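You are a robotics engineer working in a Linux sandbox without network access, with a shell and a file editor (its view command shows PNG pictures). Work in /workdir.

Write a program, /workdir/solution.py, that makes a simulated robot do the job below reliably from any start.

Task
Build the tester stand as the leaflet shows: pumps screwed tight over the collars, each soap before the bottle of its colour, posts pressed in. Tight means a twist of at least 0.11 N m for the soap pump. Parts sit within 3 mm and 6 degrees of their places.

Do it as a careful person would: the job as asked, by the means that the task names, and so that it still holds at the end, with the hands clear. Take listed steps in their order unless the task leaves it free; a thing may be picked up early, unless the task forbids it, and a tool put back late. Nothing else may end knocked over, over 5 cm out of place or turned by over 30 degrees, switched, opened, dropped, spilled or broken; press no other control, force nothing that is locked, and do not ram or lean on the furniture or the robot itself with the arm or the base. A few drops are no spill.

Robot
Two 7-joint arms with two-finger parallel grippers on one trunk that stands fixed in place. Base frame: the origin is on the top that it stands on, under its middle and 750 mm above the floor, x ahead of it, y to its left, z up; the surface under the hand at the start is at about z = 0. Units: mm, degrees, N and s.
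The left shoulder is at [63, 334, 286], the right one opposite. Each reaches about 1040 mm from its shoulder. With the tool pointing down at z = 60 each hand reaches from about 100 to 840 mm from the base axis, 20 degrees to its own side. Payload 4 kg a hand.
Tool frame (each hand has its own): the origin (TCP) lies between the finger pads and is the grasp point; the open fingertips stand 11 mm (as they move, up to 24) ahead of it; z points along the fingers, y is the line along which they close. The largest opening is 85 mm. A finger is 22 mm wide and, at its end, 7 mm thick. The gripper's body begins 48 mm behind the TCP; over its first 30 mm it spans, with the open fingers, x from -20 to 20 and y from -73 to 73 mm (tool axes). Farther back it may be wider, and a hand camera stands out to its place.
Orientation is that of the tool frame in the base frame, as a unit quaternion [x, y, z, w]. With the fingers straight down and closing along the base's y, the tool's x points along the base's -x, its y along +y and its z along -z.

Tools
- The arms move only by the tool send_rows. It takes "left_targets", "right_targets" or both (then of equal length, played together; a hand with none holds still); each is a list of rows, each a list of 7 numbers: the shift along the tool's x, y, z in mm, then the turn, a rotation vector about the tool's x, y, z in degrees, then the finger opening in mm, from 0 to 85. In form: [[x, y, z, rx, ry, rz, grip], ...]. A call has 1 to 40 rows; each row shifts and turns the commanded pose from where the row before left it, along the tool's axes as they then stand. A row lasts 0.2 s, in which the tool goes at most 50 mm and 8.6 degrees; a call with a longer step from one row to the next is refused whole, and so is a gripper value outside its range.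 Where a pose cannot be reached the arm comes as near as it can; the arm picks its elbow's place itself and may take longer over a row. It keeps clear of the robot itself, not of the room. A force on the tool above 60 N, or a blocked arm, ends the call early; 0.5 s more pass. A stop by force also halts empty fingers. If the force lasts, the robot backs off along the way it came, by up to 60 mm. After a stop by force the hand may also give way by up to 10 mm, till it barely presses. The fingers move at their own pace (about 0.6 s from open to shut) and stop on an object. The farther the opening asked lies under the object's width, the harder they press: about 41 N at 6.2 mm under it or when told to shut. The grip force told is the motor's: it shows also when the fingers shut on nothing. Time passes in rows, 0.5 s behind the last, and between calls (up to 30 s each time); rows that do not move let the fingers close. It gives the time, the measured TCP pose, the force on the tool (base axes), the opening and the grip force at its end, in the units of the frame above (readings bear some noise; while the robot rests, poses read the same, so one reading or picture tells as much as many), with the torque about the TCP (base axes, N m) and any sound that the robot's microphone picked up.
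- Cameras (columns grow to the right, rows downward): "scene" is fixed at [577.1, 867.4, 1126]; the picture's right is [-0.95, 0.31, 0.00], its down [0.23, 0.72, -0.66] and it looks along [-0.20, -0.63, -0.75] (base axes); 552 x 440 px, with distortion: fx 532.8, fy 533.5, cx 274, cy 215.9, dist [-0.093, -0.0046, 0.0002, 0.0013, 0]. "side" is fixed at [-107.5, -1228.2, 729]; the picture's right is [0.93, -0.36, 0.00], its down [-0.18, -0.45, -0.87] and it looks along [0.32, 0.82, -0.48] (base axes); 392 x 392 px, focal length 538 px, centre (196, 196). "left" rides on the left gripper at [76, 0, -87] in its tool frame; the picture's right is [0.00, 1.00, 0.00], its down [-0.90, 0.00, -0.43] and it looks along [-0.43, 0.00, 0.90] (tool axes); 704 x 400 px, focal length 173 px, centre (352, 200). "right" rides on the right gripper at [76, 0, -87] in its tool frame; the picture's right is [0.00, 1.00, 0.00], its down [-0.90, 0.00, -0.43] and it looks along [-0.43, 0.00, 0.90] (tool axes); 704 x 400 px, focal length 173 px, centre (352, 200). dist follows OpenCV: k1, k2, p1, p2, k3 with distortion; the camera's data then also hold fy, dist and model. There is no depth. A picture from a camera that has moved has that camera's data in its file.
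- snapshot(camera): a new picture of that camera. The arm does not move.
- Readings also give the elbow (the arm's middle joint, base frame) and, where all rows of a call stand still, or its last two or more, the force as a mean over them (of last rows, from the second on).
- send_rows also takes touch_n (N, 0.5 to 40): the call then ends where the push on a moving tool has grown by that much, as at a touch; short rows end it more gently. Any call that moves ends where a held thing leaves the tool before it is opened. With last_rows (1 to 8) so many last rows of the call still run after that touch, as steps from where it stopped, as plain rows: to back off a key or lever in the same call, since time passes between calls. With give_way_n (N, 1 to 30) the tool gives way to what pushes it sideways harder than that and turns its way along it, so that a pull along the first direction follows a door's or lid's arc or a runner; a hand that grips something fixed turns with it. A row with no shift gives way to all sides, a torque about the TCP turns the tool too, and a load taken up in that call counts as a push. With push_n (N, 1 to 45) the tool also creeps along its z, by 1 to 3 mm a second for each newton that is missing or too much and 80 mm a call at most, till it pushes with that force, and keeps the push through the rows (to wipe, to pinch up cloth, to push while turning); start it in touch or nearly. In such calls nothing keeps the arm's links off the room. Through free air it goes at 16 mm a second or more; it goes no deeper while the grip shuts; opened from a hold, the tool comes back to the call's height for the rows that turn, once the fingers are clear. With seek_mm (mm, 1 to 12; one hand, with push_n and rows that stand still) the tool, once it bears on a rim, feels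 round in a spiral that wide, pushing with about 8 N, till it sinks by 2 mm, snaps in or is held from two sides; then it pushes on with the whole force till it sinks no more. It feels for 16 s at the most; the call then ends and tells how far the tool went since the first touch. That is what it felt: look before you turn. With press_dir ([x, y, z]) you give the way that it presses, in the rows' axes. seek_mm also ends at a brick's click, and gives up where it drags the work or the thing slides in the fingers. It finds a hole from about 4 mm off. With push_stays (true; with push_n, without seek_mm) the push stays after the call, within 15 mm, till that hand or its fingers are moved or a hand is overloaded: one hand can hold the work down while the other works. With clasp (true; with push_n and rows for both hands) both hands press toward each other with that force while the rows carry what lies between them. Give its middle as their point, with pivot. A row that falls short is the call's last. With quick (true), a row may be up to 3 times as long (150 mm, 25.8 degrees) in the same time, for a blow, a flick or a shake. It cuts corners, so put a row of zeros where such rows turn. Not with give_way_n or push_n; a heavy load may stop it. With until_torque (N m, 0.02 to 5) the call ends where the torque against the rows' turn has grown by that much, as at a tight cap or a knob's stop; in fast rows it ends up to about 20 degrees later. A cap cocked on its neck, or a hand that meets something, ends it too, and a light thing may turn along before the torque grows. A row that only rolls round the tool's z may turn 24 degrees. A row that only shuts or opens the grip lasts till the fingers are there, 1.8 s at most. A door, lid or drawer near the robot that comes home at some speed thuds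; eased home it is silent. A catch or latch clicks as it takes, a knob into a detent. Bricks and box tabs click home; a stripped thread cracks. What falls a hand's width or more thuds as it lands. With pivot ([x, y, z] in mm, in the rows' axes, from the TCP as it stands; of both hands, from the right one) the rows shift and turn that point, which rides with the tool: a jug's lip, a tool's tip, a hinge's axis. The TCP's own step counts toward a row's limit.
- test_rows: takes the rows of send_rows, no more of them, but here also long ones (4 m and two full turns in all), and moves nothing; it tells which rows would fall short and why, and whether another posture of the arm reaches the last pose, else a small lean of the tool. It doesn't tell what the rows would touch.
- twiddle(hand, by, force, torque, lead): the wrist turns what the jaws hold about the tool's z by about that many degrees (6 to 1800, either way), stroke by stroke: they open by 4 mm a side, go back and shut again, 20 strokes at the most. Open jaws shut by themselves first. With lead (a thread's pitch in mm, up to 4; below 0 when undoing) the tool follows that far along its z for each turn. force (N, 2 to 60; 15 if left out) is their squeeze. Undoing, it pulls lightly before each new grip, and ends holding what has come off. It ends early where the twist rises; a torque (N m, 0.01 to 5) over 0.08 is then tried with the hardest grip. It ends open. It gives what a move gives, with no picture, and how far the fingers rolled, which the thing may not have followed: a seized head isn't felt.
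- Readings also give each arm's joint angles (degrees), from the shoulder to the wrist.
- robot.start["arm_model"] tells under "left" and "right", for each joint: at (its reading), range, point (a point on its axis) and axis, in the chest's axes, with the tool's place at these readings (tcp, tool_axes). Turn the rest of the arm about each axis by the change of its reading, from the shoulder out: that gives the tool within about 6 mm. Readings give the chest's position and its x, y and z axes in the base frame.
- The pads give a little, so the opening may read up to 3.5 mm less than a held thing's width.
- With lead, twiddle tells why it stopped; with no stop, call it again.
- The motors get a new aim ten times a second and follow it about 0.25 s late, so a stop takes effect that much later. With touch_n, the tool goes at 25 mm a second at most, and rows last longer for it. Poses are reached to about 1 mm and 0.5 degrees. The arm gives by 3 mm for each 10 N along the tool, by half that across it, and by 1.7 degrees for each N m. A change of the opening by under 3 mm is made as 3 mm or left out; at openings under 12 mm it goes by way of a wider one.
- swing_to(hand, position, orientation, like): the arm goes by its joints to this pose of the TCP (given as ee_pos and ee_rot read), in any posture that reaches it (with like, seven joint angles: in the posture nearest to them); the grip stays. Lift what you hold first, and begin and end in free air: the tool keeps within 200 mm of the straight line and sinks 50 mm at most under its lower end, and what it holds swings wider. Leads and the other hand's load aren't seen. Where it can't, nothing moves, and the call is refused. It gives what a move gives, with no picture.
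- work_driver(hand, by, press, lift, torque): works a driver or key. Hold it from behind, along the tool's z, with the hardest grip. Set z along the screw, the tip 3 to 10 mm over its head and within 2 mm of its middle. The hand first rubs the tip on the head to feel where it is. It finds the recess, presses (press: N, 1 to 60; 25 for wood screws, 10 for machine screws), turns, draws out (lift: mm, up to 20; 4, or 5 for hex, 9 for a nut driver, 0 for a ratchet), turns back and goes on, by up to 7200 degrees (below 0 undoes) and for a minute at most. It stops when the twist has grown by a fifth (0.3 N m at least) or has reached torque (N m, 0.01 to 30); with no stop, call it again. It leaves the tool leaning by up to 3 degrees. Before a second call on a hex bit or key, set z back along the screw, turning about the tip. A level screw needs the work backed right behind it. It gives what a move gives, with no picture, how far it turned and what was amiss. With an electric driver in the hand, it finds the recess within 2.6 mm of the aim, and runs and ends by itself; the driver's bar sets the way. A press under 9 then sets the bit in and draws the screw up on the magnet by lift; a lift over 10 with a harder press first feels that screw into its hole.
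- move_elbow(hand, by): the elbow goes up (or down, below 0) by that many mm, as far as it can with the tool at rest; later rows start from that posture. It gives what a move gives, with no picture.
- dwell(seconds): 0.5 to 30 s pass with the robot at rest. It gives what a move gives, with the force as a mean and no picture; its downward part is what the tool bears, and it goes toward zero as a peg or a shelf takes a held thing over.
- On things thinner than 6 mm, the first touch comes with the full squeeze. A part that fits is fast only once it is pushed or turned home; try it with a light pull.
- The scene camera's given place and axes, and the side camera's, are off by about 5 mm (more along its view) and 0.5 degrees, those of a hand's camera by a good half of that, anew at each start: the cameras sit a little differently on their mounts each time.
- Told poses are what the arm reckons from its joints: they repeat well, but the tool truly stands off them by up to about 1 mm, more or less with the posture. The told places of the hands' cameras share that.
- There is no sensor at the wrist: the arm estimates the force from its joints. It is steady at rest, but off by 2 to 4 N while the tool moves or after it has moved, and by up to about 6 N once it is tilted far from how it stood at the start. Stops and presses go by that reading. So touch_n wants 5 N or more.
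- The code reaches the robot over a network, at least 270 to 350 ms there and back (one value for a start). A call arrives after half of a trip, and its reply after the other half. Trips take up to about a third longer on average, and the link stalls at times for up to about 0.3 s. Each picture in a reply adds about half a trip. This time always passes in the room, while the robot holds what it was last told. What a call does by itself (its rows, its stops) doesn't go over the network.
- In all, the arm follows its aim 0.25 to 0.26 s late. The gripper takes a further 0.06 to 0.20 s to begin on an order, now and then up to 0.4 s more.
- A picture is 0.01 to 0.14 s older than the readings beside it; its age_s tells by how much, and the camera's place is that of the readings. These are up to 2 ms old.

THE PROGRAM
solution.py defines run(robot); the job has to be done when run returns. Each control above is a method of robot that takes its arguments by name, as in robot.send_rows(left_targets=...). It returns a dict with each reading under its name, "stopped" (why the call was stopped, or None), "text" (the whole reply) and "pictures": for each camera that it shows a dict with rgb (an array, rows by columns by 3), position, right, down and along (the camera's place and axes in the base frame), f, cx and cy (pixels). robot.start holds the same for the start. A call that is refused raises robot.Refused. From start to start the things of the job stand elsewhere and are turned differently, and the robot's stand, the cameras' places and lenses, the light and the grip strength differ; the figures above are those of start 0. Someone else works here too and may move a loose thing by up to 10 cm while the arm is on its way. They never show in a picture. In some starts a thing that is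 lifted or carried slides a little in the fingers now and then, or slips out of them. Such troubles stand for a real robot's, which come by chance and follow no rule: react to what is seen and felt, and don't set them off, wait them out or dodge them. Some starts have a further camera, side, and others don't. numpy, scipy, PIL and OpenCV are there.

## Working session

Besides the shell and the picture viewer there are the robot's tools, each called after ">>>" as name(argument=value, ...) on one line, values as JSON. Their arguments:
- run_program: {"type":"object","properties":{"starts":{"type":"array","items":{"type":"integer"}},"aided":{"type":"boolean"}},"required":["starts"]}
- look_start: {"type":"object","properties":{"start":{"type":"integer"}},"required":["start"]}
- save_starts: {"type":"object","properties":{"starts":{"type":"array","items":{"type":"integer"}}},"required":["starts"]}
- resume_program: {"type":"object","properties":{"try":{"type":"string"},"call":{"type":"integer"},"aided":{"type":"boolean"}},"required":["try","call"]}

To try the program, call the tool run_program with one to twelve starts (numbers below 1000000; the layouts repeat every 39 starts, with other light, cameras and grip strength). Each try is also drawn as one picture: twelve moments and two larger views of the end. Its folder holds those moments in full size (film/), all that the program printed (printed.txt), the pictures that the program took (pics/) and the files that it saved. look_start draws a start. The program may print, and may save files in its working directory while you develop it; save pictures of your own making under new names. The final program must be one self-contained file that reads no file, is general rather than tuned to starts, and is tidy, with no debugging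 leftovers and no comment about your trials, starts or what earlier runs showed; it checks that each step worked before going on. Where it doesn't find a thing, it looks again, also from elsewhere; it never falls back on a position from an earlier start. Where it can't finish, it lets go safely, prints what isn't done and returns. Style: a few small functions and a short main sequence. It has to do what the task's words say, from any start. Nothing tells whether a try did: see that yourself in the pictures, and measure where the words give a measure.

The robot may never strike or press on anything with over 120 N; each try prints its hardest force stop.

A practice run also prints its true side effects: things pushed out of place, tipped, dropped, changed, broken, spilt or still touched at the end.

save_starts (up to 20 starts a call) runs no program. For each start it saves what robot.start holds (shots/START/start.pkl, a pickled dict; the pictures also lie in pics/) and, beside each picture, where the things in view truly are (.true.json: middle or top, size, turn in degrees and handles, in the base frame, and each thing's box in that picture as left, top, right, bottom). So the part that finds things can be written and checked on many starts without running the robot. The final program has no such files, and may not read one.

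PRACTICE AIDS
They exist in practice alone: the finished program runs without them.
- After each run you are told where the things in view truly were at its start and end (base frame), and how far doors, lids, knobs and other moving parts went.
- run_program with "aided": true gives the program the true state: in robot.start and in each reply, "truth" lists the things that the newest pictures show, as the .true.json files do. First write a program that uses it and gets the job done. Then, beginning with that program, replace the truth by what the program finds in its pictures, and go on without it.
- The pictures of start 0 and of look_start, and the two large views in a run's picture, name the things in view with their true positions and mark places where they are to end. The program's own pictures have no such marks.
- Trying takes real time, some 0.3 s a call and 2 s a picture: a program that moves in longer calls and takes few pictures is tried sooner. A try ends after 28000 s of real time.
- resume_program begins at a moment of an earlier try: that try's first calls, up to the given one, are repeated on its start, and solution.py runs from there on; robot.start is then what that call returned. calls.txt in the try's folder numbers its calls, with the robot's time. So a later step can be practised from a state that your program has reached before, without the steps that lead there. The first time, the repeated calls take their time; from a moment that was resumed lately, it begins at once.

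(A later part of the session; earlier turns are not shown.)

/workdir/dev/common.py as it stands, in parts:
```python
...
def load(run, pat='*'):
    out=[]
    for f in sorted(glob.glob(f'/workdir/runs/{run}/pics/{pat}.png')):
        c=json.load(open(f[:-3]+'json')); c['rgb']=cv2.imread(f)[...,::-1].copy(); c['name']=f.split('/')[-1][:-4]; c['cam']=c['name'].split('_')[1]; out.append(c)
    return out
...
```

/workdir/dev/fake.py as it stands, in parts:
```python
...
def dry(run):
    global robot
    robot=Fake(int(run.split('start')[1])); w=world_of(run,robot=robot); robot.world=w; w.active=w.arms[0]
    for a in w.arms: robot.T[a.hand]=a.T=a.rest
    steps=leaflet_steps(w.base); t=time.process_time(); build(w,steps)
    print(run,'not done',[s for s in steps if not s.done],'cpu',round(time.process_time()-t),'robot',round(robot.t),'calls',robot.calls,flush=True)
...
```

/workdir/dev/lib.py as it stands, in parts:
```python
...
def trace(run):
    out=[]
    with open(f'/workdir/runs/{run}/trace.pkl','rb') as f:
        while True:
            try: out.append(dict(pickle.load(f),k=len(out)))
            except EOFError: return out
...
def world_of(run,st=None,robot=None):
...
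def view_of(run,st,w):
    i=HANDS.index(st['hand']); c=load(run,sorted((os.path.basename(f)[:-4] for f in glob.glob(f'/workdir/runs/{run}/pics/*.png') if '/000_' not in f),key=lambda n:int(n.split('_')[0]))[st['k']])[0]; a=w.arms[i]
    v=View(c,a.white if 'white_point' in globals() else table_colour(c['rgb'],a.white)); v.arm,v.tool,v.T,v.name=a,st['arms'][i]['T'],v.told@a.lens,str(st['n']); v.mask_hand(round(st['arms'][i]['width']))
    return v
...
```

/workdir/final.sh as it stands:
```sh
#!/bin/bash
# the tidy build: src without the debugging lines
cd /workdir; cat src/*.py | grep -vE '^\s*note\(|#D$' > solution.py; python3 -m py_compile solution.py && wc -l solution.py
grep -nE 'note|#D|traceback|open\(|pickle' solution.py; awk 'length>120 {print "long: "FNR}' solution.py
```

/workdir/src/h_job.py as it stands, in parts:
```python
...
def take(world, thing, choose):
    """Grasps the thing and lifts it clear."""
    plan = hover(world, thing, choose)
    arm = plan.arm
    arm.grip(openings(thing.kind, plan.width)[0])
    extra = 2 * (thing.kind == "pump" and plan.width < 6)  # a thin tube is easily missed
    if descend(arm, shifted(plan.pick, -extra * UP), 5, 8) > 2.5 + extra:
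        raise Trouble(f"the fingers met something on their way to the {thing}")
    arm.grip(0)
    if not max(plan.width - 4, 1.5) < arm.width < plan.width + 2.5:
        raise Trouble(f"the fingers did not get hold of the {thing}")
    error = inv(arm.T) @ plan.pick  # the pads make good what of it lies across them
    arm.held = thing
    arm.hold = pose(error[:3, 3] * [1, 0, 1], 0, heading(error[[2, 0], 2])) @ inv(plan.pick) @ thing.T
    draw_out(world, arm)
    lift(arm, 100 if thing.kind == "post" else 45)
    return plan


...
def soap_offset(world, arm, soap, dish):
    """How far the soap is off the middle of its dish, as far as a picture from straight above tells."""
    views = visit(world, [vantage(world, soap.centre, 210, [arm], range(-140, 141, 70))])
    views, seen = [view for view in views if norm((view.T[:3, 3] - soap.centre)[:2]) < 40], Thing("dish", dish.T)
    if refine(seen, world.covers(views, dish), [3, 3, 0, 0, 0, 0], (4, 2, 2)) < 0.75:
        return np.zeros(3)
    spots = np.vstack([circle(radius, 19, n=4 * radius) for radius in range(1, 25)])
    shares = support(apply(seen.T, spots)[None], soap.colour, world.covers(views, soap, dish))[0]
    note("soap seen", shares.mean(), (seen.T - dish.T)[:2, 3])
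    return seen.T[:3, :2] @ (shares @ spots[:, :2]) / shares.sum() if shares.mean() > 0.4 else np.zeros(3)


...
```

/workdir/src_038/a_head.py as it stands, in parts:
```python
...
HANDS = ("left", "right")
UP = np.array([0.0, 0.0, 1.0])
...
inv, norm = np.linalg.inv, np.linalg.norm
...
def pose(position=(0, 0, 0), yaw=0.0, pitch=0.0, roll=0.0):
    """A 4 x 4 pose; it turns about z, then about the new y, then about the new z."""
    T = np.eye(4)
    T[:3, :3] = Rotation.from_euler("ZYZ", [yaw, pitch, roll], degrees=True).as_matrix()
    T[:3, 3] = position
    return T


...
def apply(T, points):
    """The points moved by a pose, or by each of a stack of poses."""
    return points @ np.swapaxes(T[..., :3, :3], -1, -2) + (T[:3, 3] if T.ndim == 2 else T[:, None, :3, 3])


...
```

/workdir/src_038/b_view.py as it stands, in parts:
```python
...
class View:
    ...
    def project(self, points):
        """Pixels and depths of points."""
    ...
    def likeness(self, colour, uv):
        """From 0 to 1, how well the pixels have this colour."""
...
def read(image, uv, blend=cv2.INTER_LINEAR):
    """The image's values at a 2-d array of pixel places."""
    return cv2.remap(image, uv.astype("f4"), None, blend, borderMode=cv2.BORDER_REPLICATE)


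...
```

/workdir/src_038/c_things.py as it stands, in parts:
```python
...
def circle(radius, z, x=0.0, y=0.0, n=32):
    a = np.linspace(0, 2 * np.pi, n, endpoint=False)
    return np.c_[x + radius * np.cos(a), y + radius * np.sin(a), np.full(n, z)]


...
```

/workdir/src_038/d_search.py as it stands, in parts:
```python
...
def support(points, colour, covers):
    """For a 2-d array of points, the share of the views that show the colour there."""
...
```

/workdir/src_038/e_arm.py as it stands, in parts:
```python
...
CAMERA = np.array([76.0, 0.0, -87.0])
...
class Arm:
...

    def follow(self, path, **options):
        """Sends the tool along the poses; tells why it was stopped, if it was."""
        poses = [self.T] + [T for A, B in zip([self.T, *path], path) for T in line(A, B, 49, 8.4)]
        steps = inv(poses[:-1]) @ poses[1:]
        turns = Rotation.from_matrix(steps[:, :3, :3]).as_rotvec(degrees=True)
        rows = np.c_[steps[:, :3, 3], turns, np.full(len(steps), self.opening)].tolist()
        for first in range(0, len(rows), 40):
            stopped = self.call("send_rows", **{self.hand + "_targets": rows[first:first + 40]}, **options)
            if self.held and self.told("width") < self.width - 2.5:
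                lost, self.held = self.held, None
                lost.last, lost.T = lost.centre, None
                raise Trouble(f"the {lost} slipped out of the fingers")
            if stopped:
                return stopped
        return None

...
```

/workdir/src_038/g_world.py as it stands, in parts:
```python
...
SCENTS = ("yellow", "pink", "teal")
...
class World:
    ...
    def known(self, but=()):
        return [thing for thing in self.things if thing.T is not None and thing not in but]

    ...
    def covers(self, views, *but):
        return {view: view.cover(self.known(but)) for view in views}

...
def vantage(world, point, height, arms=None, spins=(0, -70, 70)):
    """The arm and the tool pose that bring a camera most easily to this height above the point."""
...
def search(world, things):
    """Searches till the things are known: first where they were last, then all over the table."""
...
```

```bash
cd /workdir; cat dev/fake.py; sed -n 560,600p src/h_job.py
```

```text
# kinematic dry run of the job on a surveyed world: no pictures, no contact
exec(open('/workdir/dev/lib.py').read())
class Refused(Exception): pass
class Fake(Stub):
    Refused=Refused
    def __init__(s,n):
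        super().__init__(n); s.T={}; s.w={h:85. for h in HANDS}; s.t=0; s.turned=0; s.calls=0
    def reply(s,**k):
        r=dict(stopped=None,time_s=s.t); s.calls+=1
        for a in s.world.arms:
            h=a.hand; T=s.T[h]; r[h+'_ee_pos']=T[:3,3]; r[h+'_ee_rot']=Rotation.from_matrix(T[:3,:3]).as_quat(); r[h+'_width']=s.w[h]; r[h+'_wrist_force']=[0,0,50]; r[h+'_elbow']=a.posture(T)[1]
        r.update(k); return r
    def send_rows(s,left_targets=None,right_targets=None,touch_n=None,**k):
        h='left' if left_targets else 'right'; arm=s.world.arms[HANDS.index(h)]
        for row in left_targets or right_targets:
            assert norm(row[:3])<=50 and norm(row[3:6])<=8.6 and 0<=row[6]<=85,row
            s.T[h]=s.T[h]@twist(row[:6]); s.t+=max(.2,norm(row[:3])/25 if touch_n else 0)
            if arm.ease(s.T[h])<-5: print('   out of reach',arm.posture(s.T[h])[0])
        s.w[h]=row[6] or s.grip; s.t+=.9
        return s.reply()
    def move_elbow(s,**k): return s.reply()
    def twiddle(s,hand,by,**k):
        by=min(by,727-s.turned); s.turned+=by; s.T[hand]=s.T[hand]@pose(yaw=by); s.w[hand]=44.; s.t+=6; done=s.turned>=727
        if done: s.turned=0
        return s.reply(**{'fingers rolled':by,'stopped':'the twist at the wrist rose to the torque asked for' if done else None})
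V=namedtuple('V','arm tool')
Arm.look=lambda a:V(a,a.T)
World.covers=lambda *a:{}
def find(world,thing,views,area): return thing.T is not None
def judge(thing,T,covers): return 1,T
def track(*a): return True
def check_hold(*a): pass
def search(*a): pass
def sits(world,thing,step,views): thing.T=step.goal(); return True
def sight_pump(world,step):
    robot.grip=28.7; arm,T=vantage(world,step.thing.centre,270); look_from(world,arm,T,T[2,3])
_hover=hover
def hover(*a):
    plan=_hover(*a); robot.grip=plan.width; return plan
VERB=os.environ.get('V')
def note(*a):
    if a[0] in('TROUBLE','STEP') and (VERB or a[0]=='TROUBLE' or min(a[3])>3) or VERB and a[0] in VERB.split(','): print('  .',*map(brief,a))
def dry(run):
    global robot
    robot=Fake(int(run.split('start')[1])); w=world_of(run,robot=robot); robot.world=w; w.active=w.arms[0]
    for a in w.arms: robot.T[a.hand]=a.T=a.rest
    steps=leaflet_steps(w.base); t=time.process_time(); build(w,steps)
    print(run,'not done',[s for s in steps if not s.done],'cpu',round(time.process_time()-t),'robot',round(robot.t),'calls',robot.calls,flush=True)
if __name__=='__main__':
    for run in sys.argv[1:]: dry(run)
                with suppress(*FAULTS):
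                    recover(world)


def run(robot):
    world = World(robot)
    steps = leaflet_steps(world.base)
    try:
        wake(world)
        search(world, [world.base] + world.loose())
        if world.base.T is None:
            raise Trouble("the base is not to be seen")
        build(world, steps)
        travel(world, world.active, world.active.rest)
    except FAULTS as trouble:
        print(trouble)
    left = [step for step in steps if not step.done]
    print(f"not done: {left}" if left else "all steps are done")
```

```bash
cd /workdir; grep -n "^FAULTS" src/*.py; python3 - <<'E'
import re,glob
s=''.join(open(f).read() for f in sorted(glob.glob('src/*.py')))
for n in ('travel','way','look_from','align','openings','descend','lift'):
    m=re.search(r'^def %s\(.*?(?=^\S)'%n+'', s[s.index('def %s('%n):], re.S|re.M)
    i=s.index('\ndef %s('%n); j=s.index('\n\n\n',i); print(s[i:j])
i=s.index('    def follow('); print(s[i:s.index('\n\n\n',i)])
E
ls -t /tmp/*.py | head -20
```

```text
src/a_head.py:22:FAULTS = (Trouble, ValueError, IndexError, cv2.error)  # a picture that shows nothing useful may also upset a fit

def travel(world, arm, goal, floor=150):
    """Takes the hand up and over to above the goal; the other arm is first sent to rest."""
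    if world.active not in (None, arm):
        travel(world, world.active, world.active.rest)
    world.active = arm
    for least_ease in (-4, 0, 5):
        arm.raise_elbow()
        path = way(world, arm, goal, floor, least_ease)
        stopped = arm.follow(path)
        if stopped:
            break
        if arm.off(path[-1]) < 12:
            return
    raise Trouble(f"the {arm.hand} arm did not get to its goal: {stopped}")

def way(world, arm, goal, floor, least_ease):
    """A route to above the goal; a load is carried low, and empty fingers are drawn in where that opens a way."""
    floor = min([floor] + [T[2, 3] + arm.headroom(T, floor - T[2, 3]) for T in (arm.T, goal) if T[2, 3] < floor])
    relief, load = world.relief(arm, [arm.held]), [apply(arm.hold, arm.held.skin)] if arm.held else []
    for opening in [round(arm.width)] if arm.held else [round(arm.opening), 48, 14]:
        paths = routes(arm, relief, arm.T, goal, np.vstack([hand_skin(opening, opening), *load]), floor, least_ease)
        if arm.held:
            paths = sorted(paths, key=lambda path: max(T[2, 3] for T in path) + 6 * len(path))
            note("paths", arm.held, [(round(max(T[2, 3] for T in path)), len(path)) for path in paths])
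        for path in paths:
            arm.opening = min(arm.opening, opening)
            return line(arm.T, path[0], 20 if arm.held else 45) + path
    arm.mishaps.append(goal)
    raise Trouble(f"there is no way for the {arm.hand} arm")

def look_from(world, arm, T, height, sides=False):
    """A picture from this height over the tool's pose T; with sides, two more that tell depths."""
    views = []
    for side in (70, -70) if sides else ():
        aside = T @ pose([0, side, 0])
        if arm.ease(shifted(aside, UP * (max(height - aside[2, 3], 0) + 60))) > 0:
            with suppress(Trouble):
                travel(world, arm, aside, height)
                views.append(arm.look())
    travel(world, arm, T, height)
    return views + [arm.look()]

def align(sights, place, sigma, reaches):
    """Finds the values x for place(x) at which the (thing, view, cover) sights show their edges best.

    sigma tells how far each value may be off. Returns the share of the outline that was matched.
    """
    sigma = np.array(sigma, float)
    x = np.zeros(len(sigma))
    for reach in reaches:
        place(x * sigma)
        edges = [(t, v, *find_edges(t, v, cover, reach)) for t, v, cover in sights]
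        weight = np.concatenate([e[5] for e in edges] + [[]])
        if len(weight) < 10:
            return 0.0

        def miss(y):
            place(y * sigma)
            return np.concatenate([((v.project(apply(t.T, points))[0] - found) * normals).sum(1)
                                   for t, v, points, normals, found, _ in edges])

        start = miss(x)
        J = np.array([(miss(x + 1e-3 * e) - start) / 1e-3 if wide else 0 * start
                      for e, wide in zip(np.eye(len(x)), sigma)]).T
        step, left = 0 * x, start
        for tolerance in np.geomspace(reach, max(reach / 5, 0.5), 6):
            w = weight / (1 + (left / tolerance) ** 2) ** 2
            step = -np.linalg.solve(J.T @ (J * w[:, None]) + np.eye(len(x)), J.T @ (w * start) + x)
            left = start + J @ step
        x = x + step
    place(x * sigma)
    return float(np.mean(weight * (np.abs(left) < 1.0)))

def openings(kind, width):
    """How far the fingers open to take a thing and to let it go."""
    return width + 10, 54 if kind == "pump" and width > 20 else width + 7

def descend(arm, T, step, touch):
    """Lines the tool up over the pose and lowers it there, or till it touches; tells how far it stayed short."""
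    above = at_height(T, arm.T[2, 3])
    arm.follow(line(arm.T, above, 10, 4) + line(above, T, step), touch_n=touch)
    return arm.T[2, 3] - T[2, 3]

def lift(arm, rise):
    """Draws the held thing straight up, unless something holds it back."""
    if arm.move(shifted(arm.T, rise * UP), 4, touch_n=9):
        raise Trouble(f"the {arm.held} does not come up")
    def follow(self, path, **options):
        """Sends the tool along the poses; tells why it was stopped, if it was."""
        poses = [self.T] + [T for A, B in zip([self.T, *path], path) for T in line(A, B, 49, 8.4)]
        steps = inv(poses[:-1]) @ poses[1:]
        turns = Rotation.from_matrix(steps[:, :3, :3]).as_rotvec(degrees=True)
        rows = np.c_[steps[:, :3, 3], turns, np.full(len(steps), self.opening)].tolist()
        for first in range(0, len(rows), 40):
            stopped = self.call("send_rows", **{self.hand + "_targets": rows[first:first + 40]}, **options)
            if self.held and self.told("width") < self.width - 2.5:
                lost, self.held = self.held, None
                lost.last, lost.T = lost.centre, None
                raise Trouble(f"the {lost} slipped out of the fingers")
            if stopped:
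                return stopped
        return None

    def move(self, T, step=45.0, **options):
        return self.follow(line(self.T, T, step), **options)

    def off(self, T):
        return norm(self.T[:3, 3] - T[:3, 3])

    def grip(self, opening):
        self.opening, self.held = min(opening, 85.0), None
        self.follow([self.T])
        self.width = float(self.told("width"))

    def swing(self, T):
        self.call("swing_to", hand=self.hand, position=T[:3, 3].tolist(), like=self.posture(T)[0].tolist(),
                  orientation=Rotation.from_matrix(T[:3, :3]).as_quat().tolist())

    def raise_elbow(self):
        sag = self.posture(self.T)[1][2] - self.told("elbow")[2]
        if sag > 35:
            self.call("move_elbow", hand=self.hand, by=float(sag))

    def polar(self, T):
        """The wrist's bearing and distance from the shoulder, the tool's height, its lean and its spin."""
        d = T[:3, 3] - HAND_LENGTH * T[:3, 2] - self.shoulder
        R = pose(yaw=-heading(d)) @ T @ DOWN
        lean = Rotation.from_matrix((R @ pose(yaw=-spin_of(R)))[:3, :3]).as_rotvec(degrees=True)
        return np.array([heading(d), norm(d[:2]), T[2, 3], lean[0], lean[1], spin_of(R)])

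    def from_polar(self, values):
        """The pose, or the stack of poses, for such values."""
        bearing, distance, height, lean_x, lean_y, spin = np.array(values, float).T[..., None]
        turn = np.array([0, 0, 0, 0, 0, 1])
        T = twist(bearing * turn) @ twist(np.concatenate([distance, 0 * spin, height, lean_x, lean_y, 0 * spin], -1))
        T = T @ twist(spin * turn) @ DOWN
        return shifted(T, (self.shoulder + HAND_LENGTH * T[..., :3, 2]) * [1, 1, 0])

    def arc(self, a, b):
        """Poses from the polar values a to b, some 10 mm apart."""
        d = b - a
        length = norm([np.radians(d[0]) * max(a[1], b[1]), d[1], d[2]]) + np.radians(norm(d[3:5])) * HAND_LENGTH
        n = max(length / 10.5, (abs(d[0] + d[5]) + norm(d[3:5])) / 2, abs(d[0]) / 2)
        return self.from_polar(np.linspace(a, b, int(n) + 2))
/tmp/d2.py
/tmp/d1.py
/tmp/r2.py
/tmp/r1.py
/tmp/n5.py
/tmp/n4.py
/tmp/n3.py
/tmp/e6.py
/tmp/n2.py
/tmp/s5.py
/tmp/n1.py
/tmp/s4.py
/tmp/s3.py
/tmp/s2.py
/tmp/s1.py
/tmp/e5.py
/tmp/e4.py
/tmp/e3.py
/tmp/e2.py
/tmp/e1.py
```

```bash
cd /workdir; cat /tmp/s5.py; echo -----; cat /tmp/s4.py; grep -n '"soap"\|"dish"' src/[a-g]*.py
```

```text
exec(open('/workdir/dev/lib.py').read())
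import re
note=lambda *a:0
_wp=white_point; C={}
def white_point(rgb):
    k=rgb[::20,::20].tobytes()
    if k not in C: C[k]=_wp(rgb)
    return C[k]
E=[]
for run in sorted(glob.glob('/workdir/runs/036_start*'))[int(sys.argv[1])::2]:
    run=os.path.basename(run); tr=trace(run); T=tr[-1]['truth']; b=T[0]; B=pose([*b['centre'][:2],0],b['yaw'])
    for col,name,x in zip(SCENTS,('ginger','lotus','seaweed'),(-106,-34,38)):
        t=[t for t in T if 'round' in t['name'] and name in t['name']]
        if not t: continue
        d=apply(inv(B),np.array(t[0]['centre']))[:2]-[x,-62.6]
        if norm(d)>6: continue
        dd=min((apply(inv(B),np.array(u['centre']))[:2]-[x,-62.6] for u in T if 'dish' in u['name']),key=norm); P=apply(B,np.array([x,-62.6,35]))
        c=[]
        for s in tr:
            if any(k=='soap' and cc==col and p for k,_,cc,p in s['things']):
                cam=apply(s['arms'][HANDS.index(s['hand'])]['T'],CAMERA); r=cam-P; ang=np.degrees(np.arctan2(norm(r[:2]),r[2]))
                if ang<28 and r[2]<330: c.append((ang,r[2],s))
        for ang,h,s in sorted(c,key=lambda c:c[0])[:2]:
            w=world_of(run,s); v=view_of(run,s,w); G=w.base.T@pose([x,-62.6,17])
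            soap=next(t for t in w.things if t.kind=='soap' and t.colour==col); dish=min((t for t in w.known() if t.kind=='dish'),key=lambda t:norm(t.centre-soap.centre))
            soap.T=G; dish.T=G@pose(-5*UP)
            m1=refine(soap,{v:v.cover(w.known([soap,dish]))},[3,3,0,0,0,0],(6,4,2,2)); m2=refine(dish,w.covers([v],dish),[3,3,0,0,0,0],(4,2,2))
            e=(inv(dish.T)@soap.T)[:2,3]-(d-dd); u=(inv(G)@v.T)[:2,3]; R=pose(yaw=-heading(u))[:2,:2]
            out=[]
            for z in (14,18,22):
                g=np.mgrid[-25:25.1:1,-25:25.1:1,z+5:z+6].reshape(3,-1).T; g=g[norm(g[:,:2],axis=1)<25]
                wt=v.likeness(col,v.project(apply(dish.T,g))[0][None])[0]; out+=[*(R@(wt@g[:,:2]/wt.sum()-(d-dd)))]
            E.append([ang,h,*out,*(R@e),wt.sum()/1195])
            if 0: print(run,col,'ang %.0f h %.0f'%(ang,h),'true',d-dd,'err(radial)',R@e,'%.2f %.2f'%(m1,m2),len(outline(soap,v,v.cover(w.known([soap,dish])))[0]),len(outline(dish,v,v.cover(w.known([dish])))[0]),flush=True)

pickle.dump(E,open('/tmp/C%s.pkl'%sys.argv[1],'wb'))
-----
exec(open('/workdir/dev/lib.py').read())
import re
note=lambda *a:0
_wp=white_point; C={}
def white_point(rgb):
    k=rgb[::20,::20].tobytes()
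    if k not in C: C[k]=_wp(rgb)
    return C[k]
E=[]
for run in sorted(glob.glob('/workdir/runs/036_start*'))[int(sys.argv[1])::2]:
    run=os.path.basename(run); tr=trace(run); T=tr[-1]['truth']; b=T[0]; B=pose([*b['centre'][:2],0],b['yaw'])
    for col,name,x in zip(SCENTS,('ginger','lotus','seaweed'),(-106,-34,38)):
        t=[t for t in T if 'round' in t['name'] and name in t['name']]
        if not t: continue
        d=apply(inv(B),np.array(t[0]['centre']))[:2]-[x,-62.6]
        if norm(d)>6: continue
        dd=min((apply(inv(B),np.array(u['centre']))[:2]-[x,-62.6] for u in T if 'dish' in u['name']),key=norm); P=apply(B,np.array([x,-62.6,35]))
        c=[]
        for s in tr:
            if any(k=='soap' and cc==col and p for k,_,cc,p in s['things']):
                cam=apply(s['arms'][HANDS.index(s['hand'])]['T'],CAMERA); r=cam-P; ang=np.degrees(np.arctan2(norm(r[:2]),r[2]))
                if ang<28 and r[2]<330: c.append((ang,r[2],s))
        for ang,h,s in sorted(c,key=lambda c:c[0])[:2]:
            w=world_of(run,s); v=view_of(run,s,w); G=w.base.T@pose([x,-62.6,17])
            soap=next(t for t in w.things if t.kind=='soap' and t.colour==col); dish=min((t for t in w.known() if t.kind=='dish'),key=lambda t:norm(t.centre-soap.centre))
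            soap.T=G; dish.T=G@pose(-5*UP)
            m1=refine(soap,{v:v.cover(w.known([soap,dish]))},[3,3,0,0,0,0],(6,4,2,2)); m2=refine(dish,w.covers([v],dish),[3,3,0,0,0,0],(4,2,2))
            e=(inv(dish.T)@soap.T)[:2,3]-(d-dd); u=(inv(G)@v.T)[:2,3]; R=pose(yaw=-heading(u))[:2,:2]
            print(run,col,'ang %.0f h %.0f'%(ang,h),'true',d-dd,'err(radial)',R@e,'%.2f %.2f'%(m1,m2),len(outline(soap,v,v.cover(w.known([soap,dish])))[0]),len(outline(dish,v,v.cover(w.known([dish])))[0]),flush=True)
src/c_things.py:58:    "dish": [cylinder(0, 18, 27.6, 1)],
src/c_things.py:59:    "soap": [cylinder(0, 22, 19.5, 2.5)],
src/c_things.py:75:COLOURS = {"base": "wood", "collar": "red", "pump": "white", "dish": "white", "holder": "steel", "post": "black",
src/d_search.py:64:    "bottle": [(20, 90, 0, 4, 8)], "holder": [(20, 90, 0, 4, 8)], "soap": [(19.5, 90, 0, 2, 4)],
src/d_search.py:65:    "post": [(11, 90, 0, 4, 6), (8, 90, 90, 4, 6)], "collar": [(5, 0, 0, 5, 25)], "dish": [(6, 0, 0, 6, 25)],
src/f_plan.py:100:    "dish": [Grip(10, 5, 55), Grip(14, 4.5, 55, 0.1), Grip(16.5, 4.5, 55, 1)],
src/f_plan.py:101:    "soap": [Grip(10, 5.5, 39), Grip(18.5, 4.5, 39, 0.1), Grip(20.5, 4.5, 39, 1.5)],
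src/f_plan.py:115:    slides = np.clip(TILTS / 5, -5, 5) * (kind in ("collar", "dish", "soap"))
src/g_world.py:7:               "bottle": 0.12, "dish": 0.3, "holder": 0.3, "soap": 0.3, "collar": 0.25, "pump": 0.22, "flag": 0.1}
src/g_world.py:11:         + [("bottle", colour) for colour in SCENTS] + [("dish", None)] * 3 + [("holder", None)]
src/g_world.py:12:         + [("soap", colour) for colour in SCENTS] + [("collar", None)] * 3 + [("pump", None)] * 3 + [("flag", None)])
```

```bash
cd /workdir; cat > /tmp/s6.py <<'E'
exec(open('/workdir/dev/lib.py').read())
note=lambda *a:print('    .',*map(brief,a))
_wp=white_point; C={}
def white_point(rgb):
    k=rgb[::20,::20].tobytes()
    if k not in C: C[k]=_wp(rgb)
    return C[k]
_v=vantage
for run in sorted(glob.glob('/workdir/runs/036_start*')):
    run=os.path.basename(run); tr=trace(run); T=tr[-1]['truth']; b=T[0]; B=pose([*b['centre'][:2],0],b['yaw'])
    for col,name,x in zip(SCENTS,('ginger','lotus','seaweed'),(-106,-34,38)):
        t=[t for t in T if 'round' in t['name'] and name in t['name']]
        if not t: continue
        d=apply(inv(B),np.array(t[0]['centre']))[:2]-[x,-62.6]
        if norm(d)>6: continue
        dd=min((apply(inv(B),np.array(u['centre']))[:2]-[x,-62.6] for u in T if 'dish' in u['name']),key=norm); P=apply(B,np.array([x,-62.6,35]))
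        c=[]
        for s in tr:
            if any(k=='soap' and cc==col and p for k,_,cc,p in s['things']):
                cam=apply(s['arms'][HANDS.index(s['hand'])]['T'],CAMERA); r=cam-P
                if norm(r[:2])<40 and r[2]<330: c.append((norm(r[:2]),r[2],s))
        for off,h,s in sorted(c,key=lambda c:c[0])[:1]:
            w=world_of(run,s); v=view_of(run,s,w); G=w.base.T@pose([x,-62.6,17])
            soap=next(t for t in w.things if t.kind=='soap' and t.colour==col); dish=min((t for t in w.known() if t.kind=='dish'),key=lambda t:norm(t.centre-soap.centre))
            soap.T=G; dish.T=G@pose(-5*UP); w.active=w.arms[HANDS.index(s['hand'])]
            got=[]
            visit=lambda w_,stops:(got.append(stops),[v])[1]
            o=soap_offset(w,w.active,soap,dish); cam=apply(got[0][0][1],CAMERA)-soap.centre
            visit=lambda *a:[]
            assert not soap_offset(w,w.active,soap,dish).any()
            print(run,col,'off %.0f h %.0f'%(off,h),'true',(d-dd).round(1),'seen',(B[:3,:3].T@o).round(1),'planned cam',cam.round(),flush=True)
E
cat > /tmp/f2.py <<'E'
exec(open('/workdir/dev/fake.py').read().split("if __name__")[0])
cnt={}
def sign_offset(w,sign,views):
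    cnt['sign']=cnt.get('sign',0)+1; return sign.T[:3,0]*(2 if cnt['sign']==1 else .3)
def soap_offset(w,arm,soap,dish):
    t=robot.t; vs=visit(w,[vantage(w,soap.centre,210,[arm],range(-140,141,70))]); cnt[soap]=cnt.get(soap,0)+1
    print(soap,arm.hand,[(apply(v.tool,CAMERA)-soap.centre).round() for v in vs],'%.0f s'%(robot.t-t),flush=True); robot.grip=39.
    return np.array([2.,0,0])*(cnt[soap]==1)
def note(*a):
    if a[0] in('TROUBLE','beside'): print('  .',*map(brief,a),flush=True)
for r in sys.argv[1:]: dry(r)
E
(timeout 280 python3 /tmp/s6.py > /tmp/s6.txt 2>&1 & timeout 280 python3 /tmp/f2.py 036_start6 036_start4 > /tmp/f2.txt 2>&1; wait); cat /tmp/s6.txt /tmp/f2.txt
```

```text
    . soap seen 0.71 [0.1 1.2]
036_start18 teal off 19 h 164 true [ 0.1 -1. ] seen [ 0.3 -0.8  0. ] planned cam [  0.   0. 182.]
    . soap seen 0.74 [-1.1 -0.5]
036_start6 yellow off 24 h 295 true [-0.9  2. ] seen [-1.2  1.5  0. ] planned cam [ -0.   0. 182.]
    . soap seen 0.51 [-0.3 -0.2]
036_start67 teal off 15 h 207 true [-0.  1.] seen [ 2.7 -3.8  0. ] planned cam [  0.   0. 182.]
yellow soap right [array([ -0.,  -0., 182.])] 2 s
  . beside [2. 0. 0.]
yellow soap right [array([ -0.,   0., 182.])] 2 s
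  . beside [0. 0. 0.]
pink soap right [array([ -0.,  -0., 182.])] 2 s
  . beside [2. 0. 0.]
pink soap right [array([ -0.,  -0., 182.])] 2 s
  . beside [0. 0. 0.]
teal soap right [array([ -0.,   0., 182.])] 2 s
  . beside [2. 0. 0.]
teal soap right [array([ -0.,   0., 182.])] 2 s
  . beside [0. 0. 0.]
  . beside [ 0.1 -2.   0. ]
  . beside [ 0.  -0.3  0. ]
036_start6 not done [] cpu 140 robot 1224 calls 408
```

```bash
cd /workdir; cat > /tmp/s7.py <<'E'
exec(open('/workdir/dev/lib.py').read())
note=lambda *a:print('    .',*map(brief,a))
tiles=[]
for run,col,x in (('036_start67','teal',38),('036_start18','teal',38),('036_start6','yellow',-106)):
    tr=trace(run); T=tr[-1]['truth']; b=T[0]; B=pose([*b['centre'][:2],0],b['yaw']); P=apply(B,np.array([x,-62.6,35])); c=[]
    for s in tr:
        if any(k=='soap' and cc==col and p for k,_,cc,p in s['things']):
            cam=apply(s['arms'][HANDS.index(s['hand'])]['T'],CAMERA); r=cam-P
            if norm(r[:2])<40 and r[2]<330: c.append((norm(r[:2]),r[2],s))
    s=sorted(c,key=lambda c:c[0])[0][2]; w=world_of(run,s); v=view_of(run,s,w); G=w.base.T@pose([x,-62.6,17])
    soap=next(t for t in w.things if t.kind=='soap' and t.colour==col); dish=min((t for t in w.known() if t.kind=='dish'),key=lambda t:norm(t.centre-soap.centre))
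    soap.T=G; dish.T=G@pose(-5*UP)
    spots=np.vstack([circle(r,19,n=4*r) for r in range(1,25)]); W=apply(dish.T,spots)
    sh=support(W[None],col,w.covers([v],soap,dish))[0]; uv=v.project(W)[0]; u0=uv.mean(0).astype(int)
    print(run,s['arms'][HANDS.index(s['hand'])]['held'],sh.mean(),v.likeness(col,uv[None]).mean(),[k for k in vars(v)])
    pic=next(getattr(v,k) for k in ('rgb','image','lab') if hasattr(v,k))
    crop=cv2.resize(np.ascontiguousarray(pic[max(u0[1]-50,0):u0[1]+50,u0[0]-50:u0[0]+50]).astype('u1'),(400,400),interpolation=cv2.INTER_CUBIC); c2=crop.copy()
    for p,q in zip(uv,sh): cv2.circle(c2,tuple(((p-u0+50.5)*4).astype(int).tolist()),1,(255,0,0) if q<.5 else (0,0,0),-1)
    tiles.append(np.vstack([crop,c2]))
cv2.imwrite('view/s7.png',np.hstack(tiles)[...,::-1])
E
timeout 200 python3 /tmp/s7.py; grep -n "def likeness" -A16 src/*.py
```

```text
036_start67 None 0.514189929649892 0.8088006535947712 ['rgb', 'white', 'table', 'scale', 'centre', 'dist', 'told', 'T', 'blind', 'rim', 'maps', 'arm', 'tool', 'name', 'opening']
036_start18 None 0.7062980439631585 0.7132777777777778 ['rgb', 'white', 'table', 'scale', 'centre', 'dist', 'told', 'T', 'blind', 'rim', 'maps', 'arm', 'tool', 'name', 'opening']
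036_start6 None 0.7399710225946139 0.7633627450980391 ['rgb', 'white', 'table', 'scale', 'centre', 'dist', 'told', 'T', 'blind', 'rim', 'maps', 'arm', 'tool', 'name', 'opening']
src/b_view.py:100:    def likeness(self, colour, uv):
src/b_view.py-101-        """From 0 to 1, how well the pixels have this colour."""
src/b_view.py-102-        if colour not in self.maps:
src/b_view.py-103-            a, b, light = cv2.split(log_colour(self.rgb, 0.7) - np.float32([*self.white, self.table[2]]))
src/b_view.py-104-            saturation = np.hypot(a, b)
src/b_view.py-105-            if colour in HUES:
src/b_view.py-106-                hue, tolerance, least = HUES[colour]
src/b_view.py-107-                off = np.abs(wrap(np.degrees(np.arctan2(b, a)) - hue))
src/b_view.py-108-                like = ramp(off, 1.3 * tolerance, 0.7 * tolerance) * ramp(saturation, 0.7 * least, 1.1 * least)
src/b_view.py-109-                like *= ramp(light, -2.0, -1.6)
src/b_view.py-110-            elif colour == "white":
src/b_view.py-111-                like = ramp(a, 0.1, 0.05) * ramp(saturation, 0.16, 0.11) * ramp(light, -0.9, -0.5)
src/b_view.py-112-            elif colour == "steel":
src/b_view.py-113-                like = ramp(a, 0.1, 0.05) * ramp(saturation, 0.2, 0.13)
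src/b_view.py-114-            elif colour == "paper":
src/b_view.py-115-                like = ramp(a, 0.1, 0.05)
src/b_view.py-116-            elif colour == "dark":
```

View /workdir/view/s7.png

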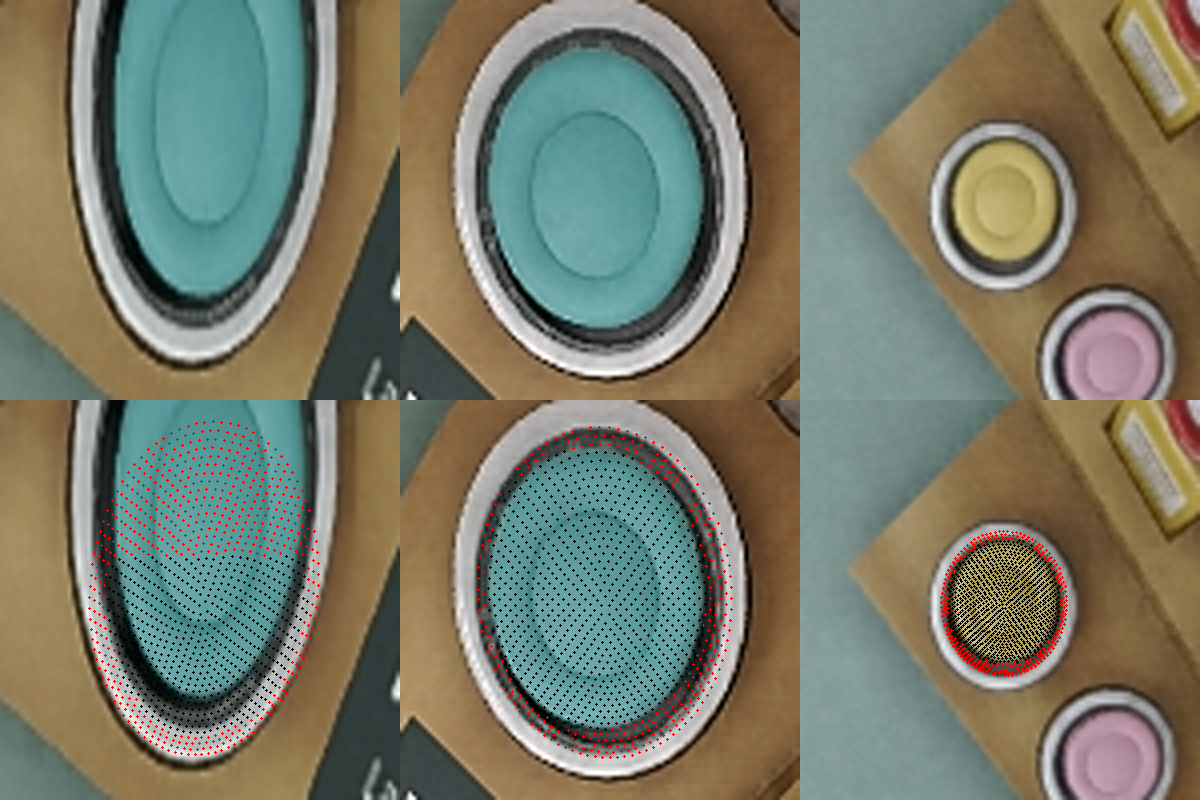

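```bash
cd /workdir; python3 - <<'E'
import pickle,numpy as np
np.set_printoptions(linewidth=200,suppress=True,precision=2)
E=np.array(pickle.load(open('/tmp/C0.pkl','rb'))+pickle.load(open('/tmp/C1.pkl','rb')))
E=E[np.argsort(E[:,0])]
print(E[:,[0,1,2,3,4,5,10]][:30]); print(np.sort(E[:,10])*1195/(np.pi*24.5**2))
E
grep -n "^def cylinder" -A12 src/c_things.py; grep -n "^def circle" -A5 src/*.py
```

```text
[[  4.23 206.79  -0.29  -1.49   0.    -1.7    1.21]
 [  4.68 295.43   0.12  -0.58   0.43  -0.58   1.14]
 [  4.93 219.01   0.35  -0.07   0.64  -0.07   1.05]
 [  5.5  162.67  -0.35  -1.49   0.03  -1.74   1.2 ]
 [  6.47 164.44   0.21  -0.13   0.59  -0.12   1.02]
 [  9.42 284.52   0.46   0.01   1.15   0.01   1.19]
 [ 10.6  295.43   1.02  -0.1    1.74  -0.1    1.25]
 [ 10.98 218.54   0.67   0.06   1.44   0.05   1.17]
 [ 12.56 285.45   0.05  -0.02   0.93  -0.03   1.14]
 [ 13.05 239.92  -0.97   0.29  -0.04   0.29   1.13]
 [ 13.53 172.49   0.38   0.05   1.32   0.06   1.14]
 [ 13.58 315.32  -1.21   0.8   -0.22   0.81   1.12]
 [ 13.61 315.33  -0.67   0.83   0.28   0.78   1.09]
 [ 13.72 320.01   0.25  -0.84   1.25  -0.85   1.03]
 [ 13.76 313.43  -0.28   0.19   0.69   0.18   1.12]
 [ 13.77 297.92  -0.44  -0.28   0.55  -0.28   1.16]
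 [ 13.79 315.07  -0.46   0.39   0.55   0.38   1.13]
 [ 13.88 315.8    0.19   0.98   1.17   0.98   1.16]
 [ 13.95 233.18  -1.11   0.19  -0.14   0.19   1.14]
 [ 13.96 319.22  -0.26   0.7    0.66   0.73   1.23]
 [ 14.12 285.45  -0.71   0.37   0.29   0.36   1.23]
 [ 14.18 319.22   0.24   0.22   1.26   0.22   1.2 ]
 [ 14.33 315.33   0.7   -0.31   1.75  -0.3    1.23]
 [ 14.47 313.37  -0.54  -0.32   0.48  -0.3    1.11]
 [ 14.54 314.    -1.49   0.4   -0.47   0.4    1.26]
 [ 14.59 315.07  -0.57   0.29   0.45   0.29   1.24]
 [ 14.61 315.32  -0.98   0.64   0.02   0.63   1.23]
 [ 14.71 315.19  -0.58  -0.03   0.47  -0.01   1.21]
 [ 14.84 315.8    0.94   0.41   1.95   0.41   1.19]
 [ 15.06 313.43  -0.09   0.67   0.97   0.63   1.22]]
[0.62 0.63 0.65 0.65 0.65 0.67 0.67 0.67 0.67 0.69 0.69 0.7  0.7  0.7  0.71 0.71 0.71 0.71 0.72 0.72 0.72 0.72 0.72 0.72 0.72 0.72 0.73 0.73 0.73 0.73 0.73 0.73 0.73 0.73 0.74 0.74 0.74 0.75 0.75
 0.75 0.75 0.75 0.75 0.75 0.75 0.75 0.76 0.76 0.76 0.76 0.76 0.77 0.77 0.77 0.77 0.78 0.78 0.78 0.78 0.78 0.78 0.79 0.8  0.82 0.85]
48:def cylinder(z0, z1, radius, bevel=0.0):
49-    return Solid(circle(radius, z0), circle(radius, z1), bevel)
50-
51-
52-SHAPES = {
53-    "base": [box(0, 20, 155, 102), box(0, 36, 155, 58.5, y=43.5)],
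54-    "bottle": [box(0, 70, 20, 20, bevel=2), cylinder(70, 92, 10.8)],
55-    "collar": [cylinder(0, 10, 19, 0.5)],
56-    "pump": [cylinder(0, 17, 14.4, 0.7), cylinder(17, 30, 4.2), cylinder(30, 40.5, 10, 0.8),
57-             box(32, 37, 7.5, 3.3, x=16), cylinder(-18.5, 0, 5.6, 0.8), cylinder(-71.5, -18, 2.3)],
58-    "dish": [cylinder(0, 18, 27.6, 1)],
59-    "soap": [cylinder(0, 22, 19.5, 2.5)],
60-    "holder": [cylinder(57, 61, 20), cylinder(61, 74, 13)],
src/c_things.py:5:def circle(radius, z, x=0.0, y=0.0, n=32):
src/c_things.py-6-    a = np.linspace(0, 2 * np.pi, n, endpoint=False)
src/c_things.py-7-    return np.c_[x + radius * np.cos(a), y + radius * np.sin(a), np.full(n, z)]
src/c_things.py-8-
src/c_things.py-9-
src/c_things.py-10-def rectangle(half_x, half_y, z, x=0.0, y=0.0):
```

```bash
cd /workdir; python3 - <<'E'
s=open('src/h_job.py').read()
assert "if shares.mean() > 0.4 else" in s
s=s.replace("if shares.mean() > 0.4 else","if shares.mean() > 0.58 else")
open('src/h_job.py','w').write(s)
E
./final.sh; python3 dev/lint.py; rm -rf src_039; cp -r src src_039; cp solution.py dev/final_039.py; diff dev/final_038.py solution.py; python3 -c "
import solution; print(solution.run)"; python3 -m pyflakes solution.py 2>&1 | head
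```

```text
1790 solution.py
undefined set()
long align 29
long holds 29
unused def run
1291,1292c1291,1293
<     points = apply(thing.T, thing.skin)[:, None]
<     under = roofs.gaps(points, [0])[0] < -25
---
>     sweep = [circle(23.5, 35, n=16)] * (thing.kind == "pump")  # its nozzle may point anywhere
>     points = np.maximum(apply(thing.T, np.vstack([thing.skin, *sweep])), [-FAR, -FAR, 0])[:, None]
>     under = roofs.gaps(points, [4.5])[0] < -25
1295c1296
<     away, turns = heading(arm.T[:3, 3] - points[under, 0].mean(0)), np.array([0, -20, 20, -40, 40])
---
>     away, turns = heading(arm.T[:3, 3] - points[under, 0].mean(0)), np.arange(-60, 61, 20)
1299,1300c1300,1301
<     left = (roofs.gaps(points + shifts[:, :, None, None], [6])[0] < -25).sum(-1)
<     cost = np.where(free, left, FAR) + norm(shifts, axis=-1) / 200 + np.abs(turns[:, None]) / 400
---
>     left = (roofs.gaps(points + shifts[:, :, None, None], [9])[0] < -25).sum(-1)
>     cost = np.where(free, left, FAR) + norm(shifts, axis=-1) / 200 + np.abs(turns[:, None]) / 1000
1382c1383
<     if kind != "pump" and arm.T[2, 3] - T[2, 3] > (1.2 if kind == "dish" else 2.5):
---
>     if kind not in ("pump", "soap") and arm.T[2, 3] - T[2, 3] > (1.2 if kind == "dish" else 2.5):
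1396c1397
<         if not is_pump and (abs(short) > 1 or step.kind not in ("soap", "sign")):  # a push lets these two drift
---
>         if not is_pump and abs(short) >= {"soap": 3, "sign": 1}.get(step.kind, 0):  # a push lets these two drift
1467,1474c1468,1492
< def centre_sign(world, arm, sign, step, grasp):
<     """Slides the sign along its slots till it is seen in their middle; grasp is the pose in which it was let go."""
<     for _ in range(3):
<         covers = world.covers(confirm(world, arm, sign, step), sign)
<         goal = sign.T
<         refine(sign, covers, [3, 3, 0, 0, 0, 1])
<         beside, sign.T = (inv(goal) @ sign.T)[0, 3], goal
<         if abs(beside) < 1.5:
---
> def sign_offset(world, sign, views):
>     """How far the sign is seen off the middle of its slots."""
>     seen = Thing("sign", sign.T)
>     refine(seen, world.covers(views, sign), [3, 3, 0, 0, 0, 1])
>     return (inv(sign.T) @ seen.T)[0, 3] * sign.T[:3, 0]
> 
> 
> def soap_offset(world, arm, soap, dish):
>     """How far the soap is off the middle of its dish, as far as a picture from straight above tells."""
>     views = visit(world, [vantage(world, soap.centre, 210, [arm], range(-140, 141, 70))])
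>     views, seen = [view for view in views if norm((view.T[:3, 3] - soap.centre)[:2]) < 40], Thing("dish", dish.T)
>     if refine(seen, world.covers(views, dish), [3, 3, 0, 0, 0, 0], (4, 2, 2)) < 0.75:
>         return np.zeros(3)
>     spots = np.vstack([circle(radius, 19, n=4 * radius) for radius in range(1, 25)])
>     shares = support(apply(seen.T, spots)[None], soap.colour, world.covers(views, soap, dish))[0]
>     return seen.T[:3, :2] @ (shares @ spots[:, :2]) / shares.sum() if shares.mean() > 0.58 else np.zeros(3)
> 
> 
> def centre_up(world, arm, thing, step, grasp):
>     """Slides the sign or a soap till it is seen in the middle of its place; it was let go at the tool's pose grasp."""
>     is_sign = thing.kind == "sign"
>     for attempts_left in (3, 2, 1, 0):
>         views = confirm(world, arm, thing, step)
>         beside = sign_offset(world, thing, views) if is_sign else soap_offset(world, arm, thing, step.host)
>         if norm(beside) < 1.5 or not attempts_left:
1476c1494,1495
<         arm.grip(20)
---
>         travel(world, arm, grasp, grasp[2, 3] + 60)
>         arm.grip(20 if is_sign else 46)
1479c1498,1499
<             arm.move(shifted(arm.T, -beside * goal[:3, 0]), touch_n=9)
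---
>             arm.move(shifted(arm.T, -beside), touch_n=9)
>             grasp = arm.T
1515a1536,1537
>     seen.T = pose(axis + height * UP, spin_of(seen.T))
>     refine(seen, covers, [3, 3, 8, 1, 1, 6], (4, 3, 2, 2))  # the nozzle's way shows best with the axis left free
1619c1641
<         if abs(nozzle_error(world, pump, 0)) < 4.5:
---
>         if abs(nozzle_error(world, pump, 0)) < 4.2:
1712,1713c1734,1735
<     elif thing.kind == "sign":
<         centre_sign(world, plan.arm, thing, step, grasp)
---
>     elif thing.kind in ("sign", "soap"):
>         centre_up(world, plan.arm, thing, step, grasp)
<function run at 0x7f32e6e16ac0>
python3.13: No module named pyflakes
```

```bash
cd /workdir; grep -n "^class Thing" -A28 src/c_things.py; cat > /tmp/s8.py <<'E'
exec(open('/workdir/dev/lib.py').read())
note=lambda *a:0
for run in ('036_start6','036_start18'):
    tr=trace(run); s=tr[-1]; w=world_of(run,s); sign=next(t for t in w.things if t.kind=='sign')
    sign.T=w.base.T@pose([0,79,136]); vs=[view_of(run,x,w) for x in tr[-4:] if 'pic' in x or 1]
    print(run,sign_offset(w,sign,vs[:3]),sign_offset(w,sign,vs[1:]))
E
timeout 100 python3 /tmp/s8.py
```

```text
86:class Thing:
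87-    """A thing with its pose T, which is None while it isn't found."""
88-
89-    def __init__(self, kind, T=None, colour=None):
90-        self.kind, self.T, self.colour, self.solids = kind, T, colour or COLOURS.get(kind), SHAPES[kind]
91-        self.placed, self.last, self.detours = False, None, 0
92-        corners = np.vstack([solid.corners for solid in self.solids])
93-        self.middle = (corners.min(0) + corners.max(0)) / 2
94-        self.radius = norm(corners - self.middle, axis=1).max()
95-        spacing, gap = max(14, self.radius / 5), max(6, self.radius / 20)
96-        seen = self.solids[:1] if kind == "leaflet" else self.solids
97-        self.inner = np.vstack([solid.skin(gap / 2, spacing) for solid in seen])
98-        outer = np.vstack([solid.skin([-gap, -gap, 2], spacing * 1.3) for solid in seen])
99-        self.outer = outer[np.min([solid.distance(outer) for solid in self.solids], axis=0) > gap / 2]
100-        self.skin = np.vstack([solid.skin(0, spacing) for solid in self.solids])
101-        if kind == "holder":  # its body is a mirror, which pictures hardly show
102-            self.skin = np.vstack([self.skin, circle(20, 0, n=8)])
103-
104-    def __repr__(self):
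105-        return self.kind if self.kind in COLOURS else f"{self.colour} {self.kind}"
106-
107-    @property
108-    def centre(self):
109-        return apply(self.T, self.middle)
110-
111-    def distance(self, points):
112-        local = apply(inv(self.T), points)
113-        return np.min([solid.distance(local) for solid in self.solids], axis=0)
114-
036_start6 [ 0.  -0.1  0. ] [-0.   0.4 -0. ]
036_start18 [-0.3  0.   0. ] [-0.6  0.1  0. ]
```

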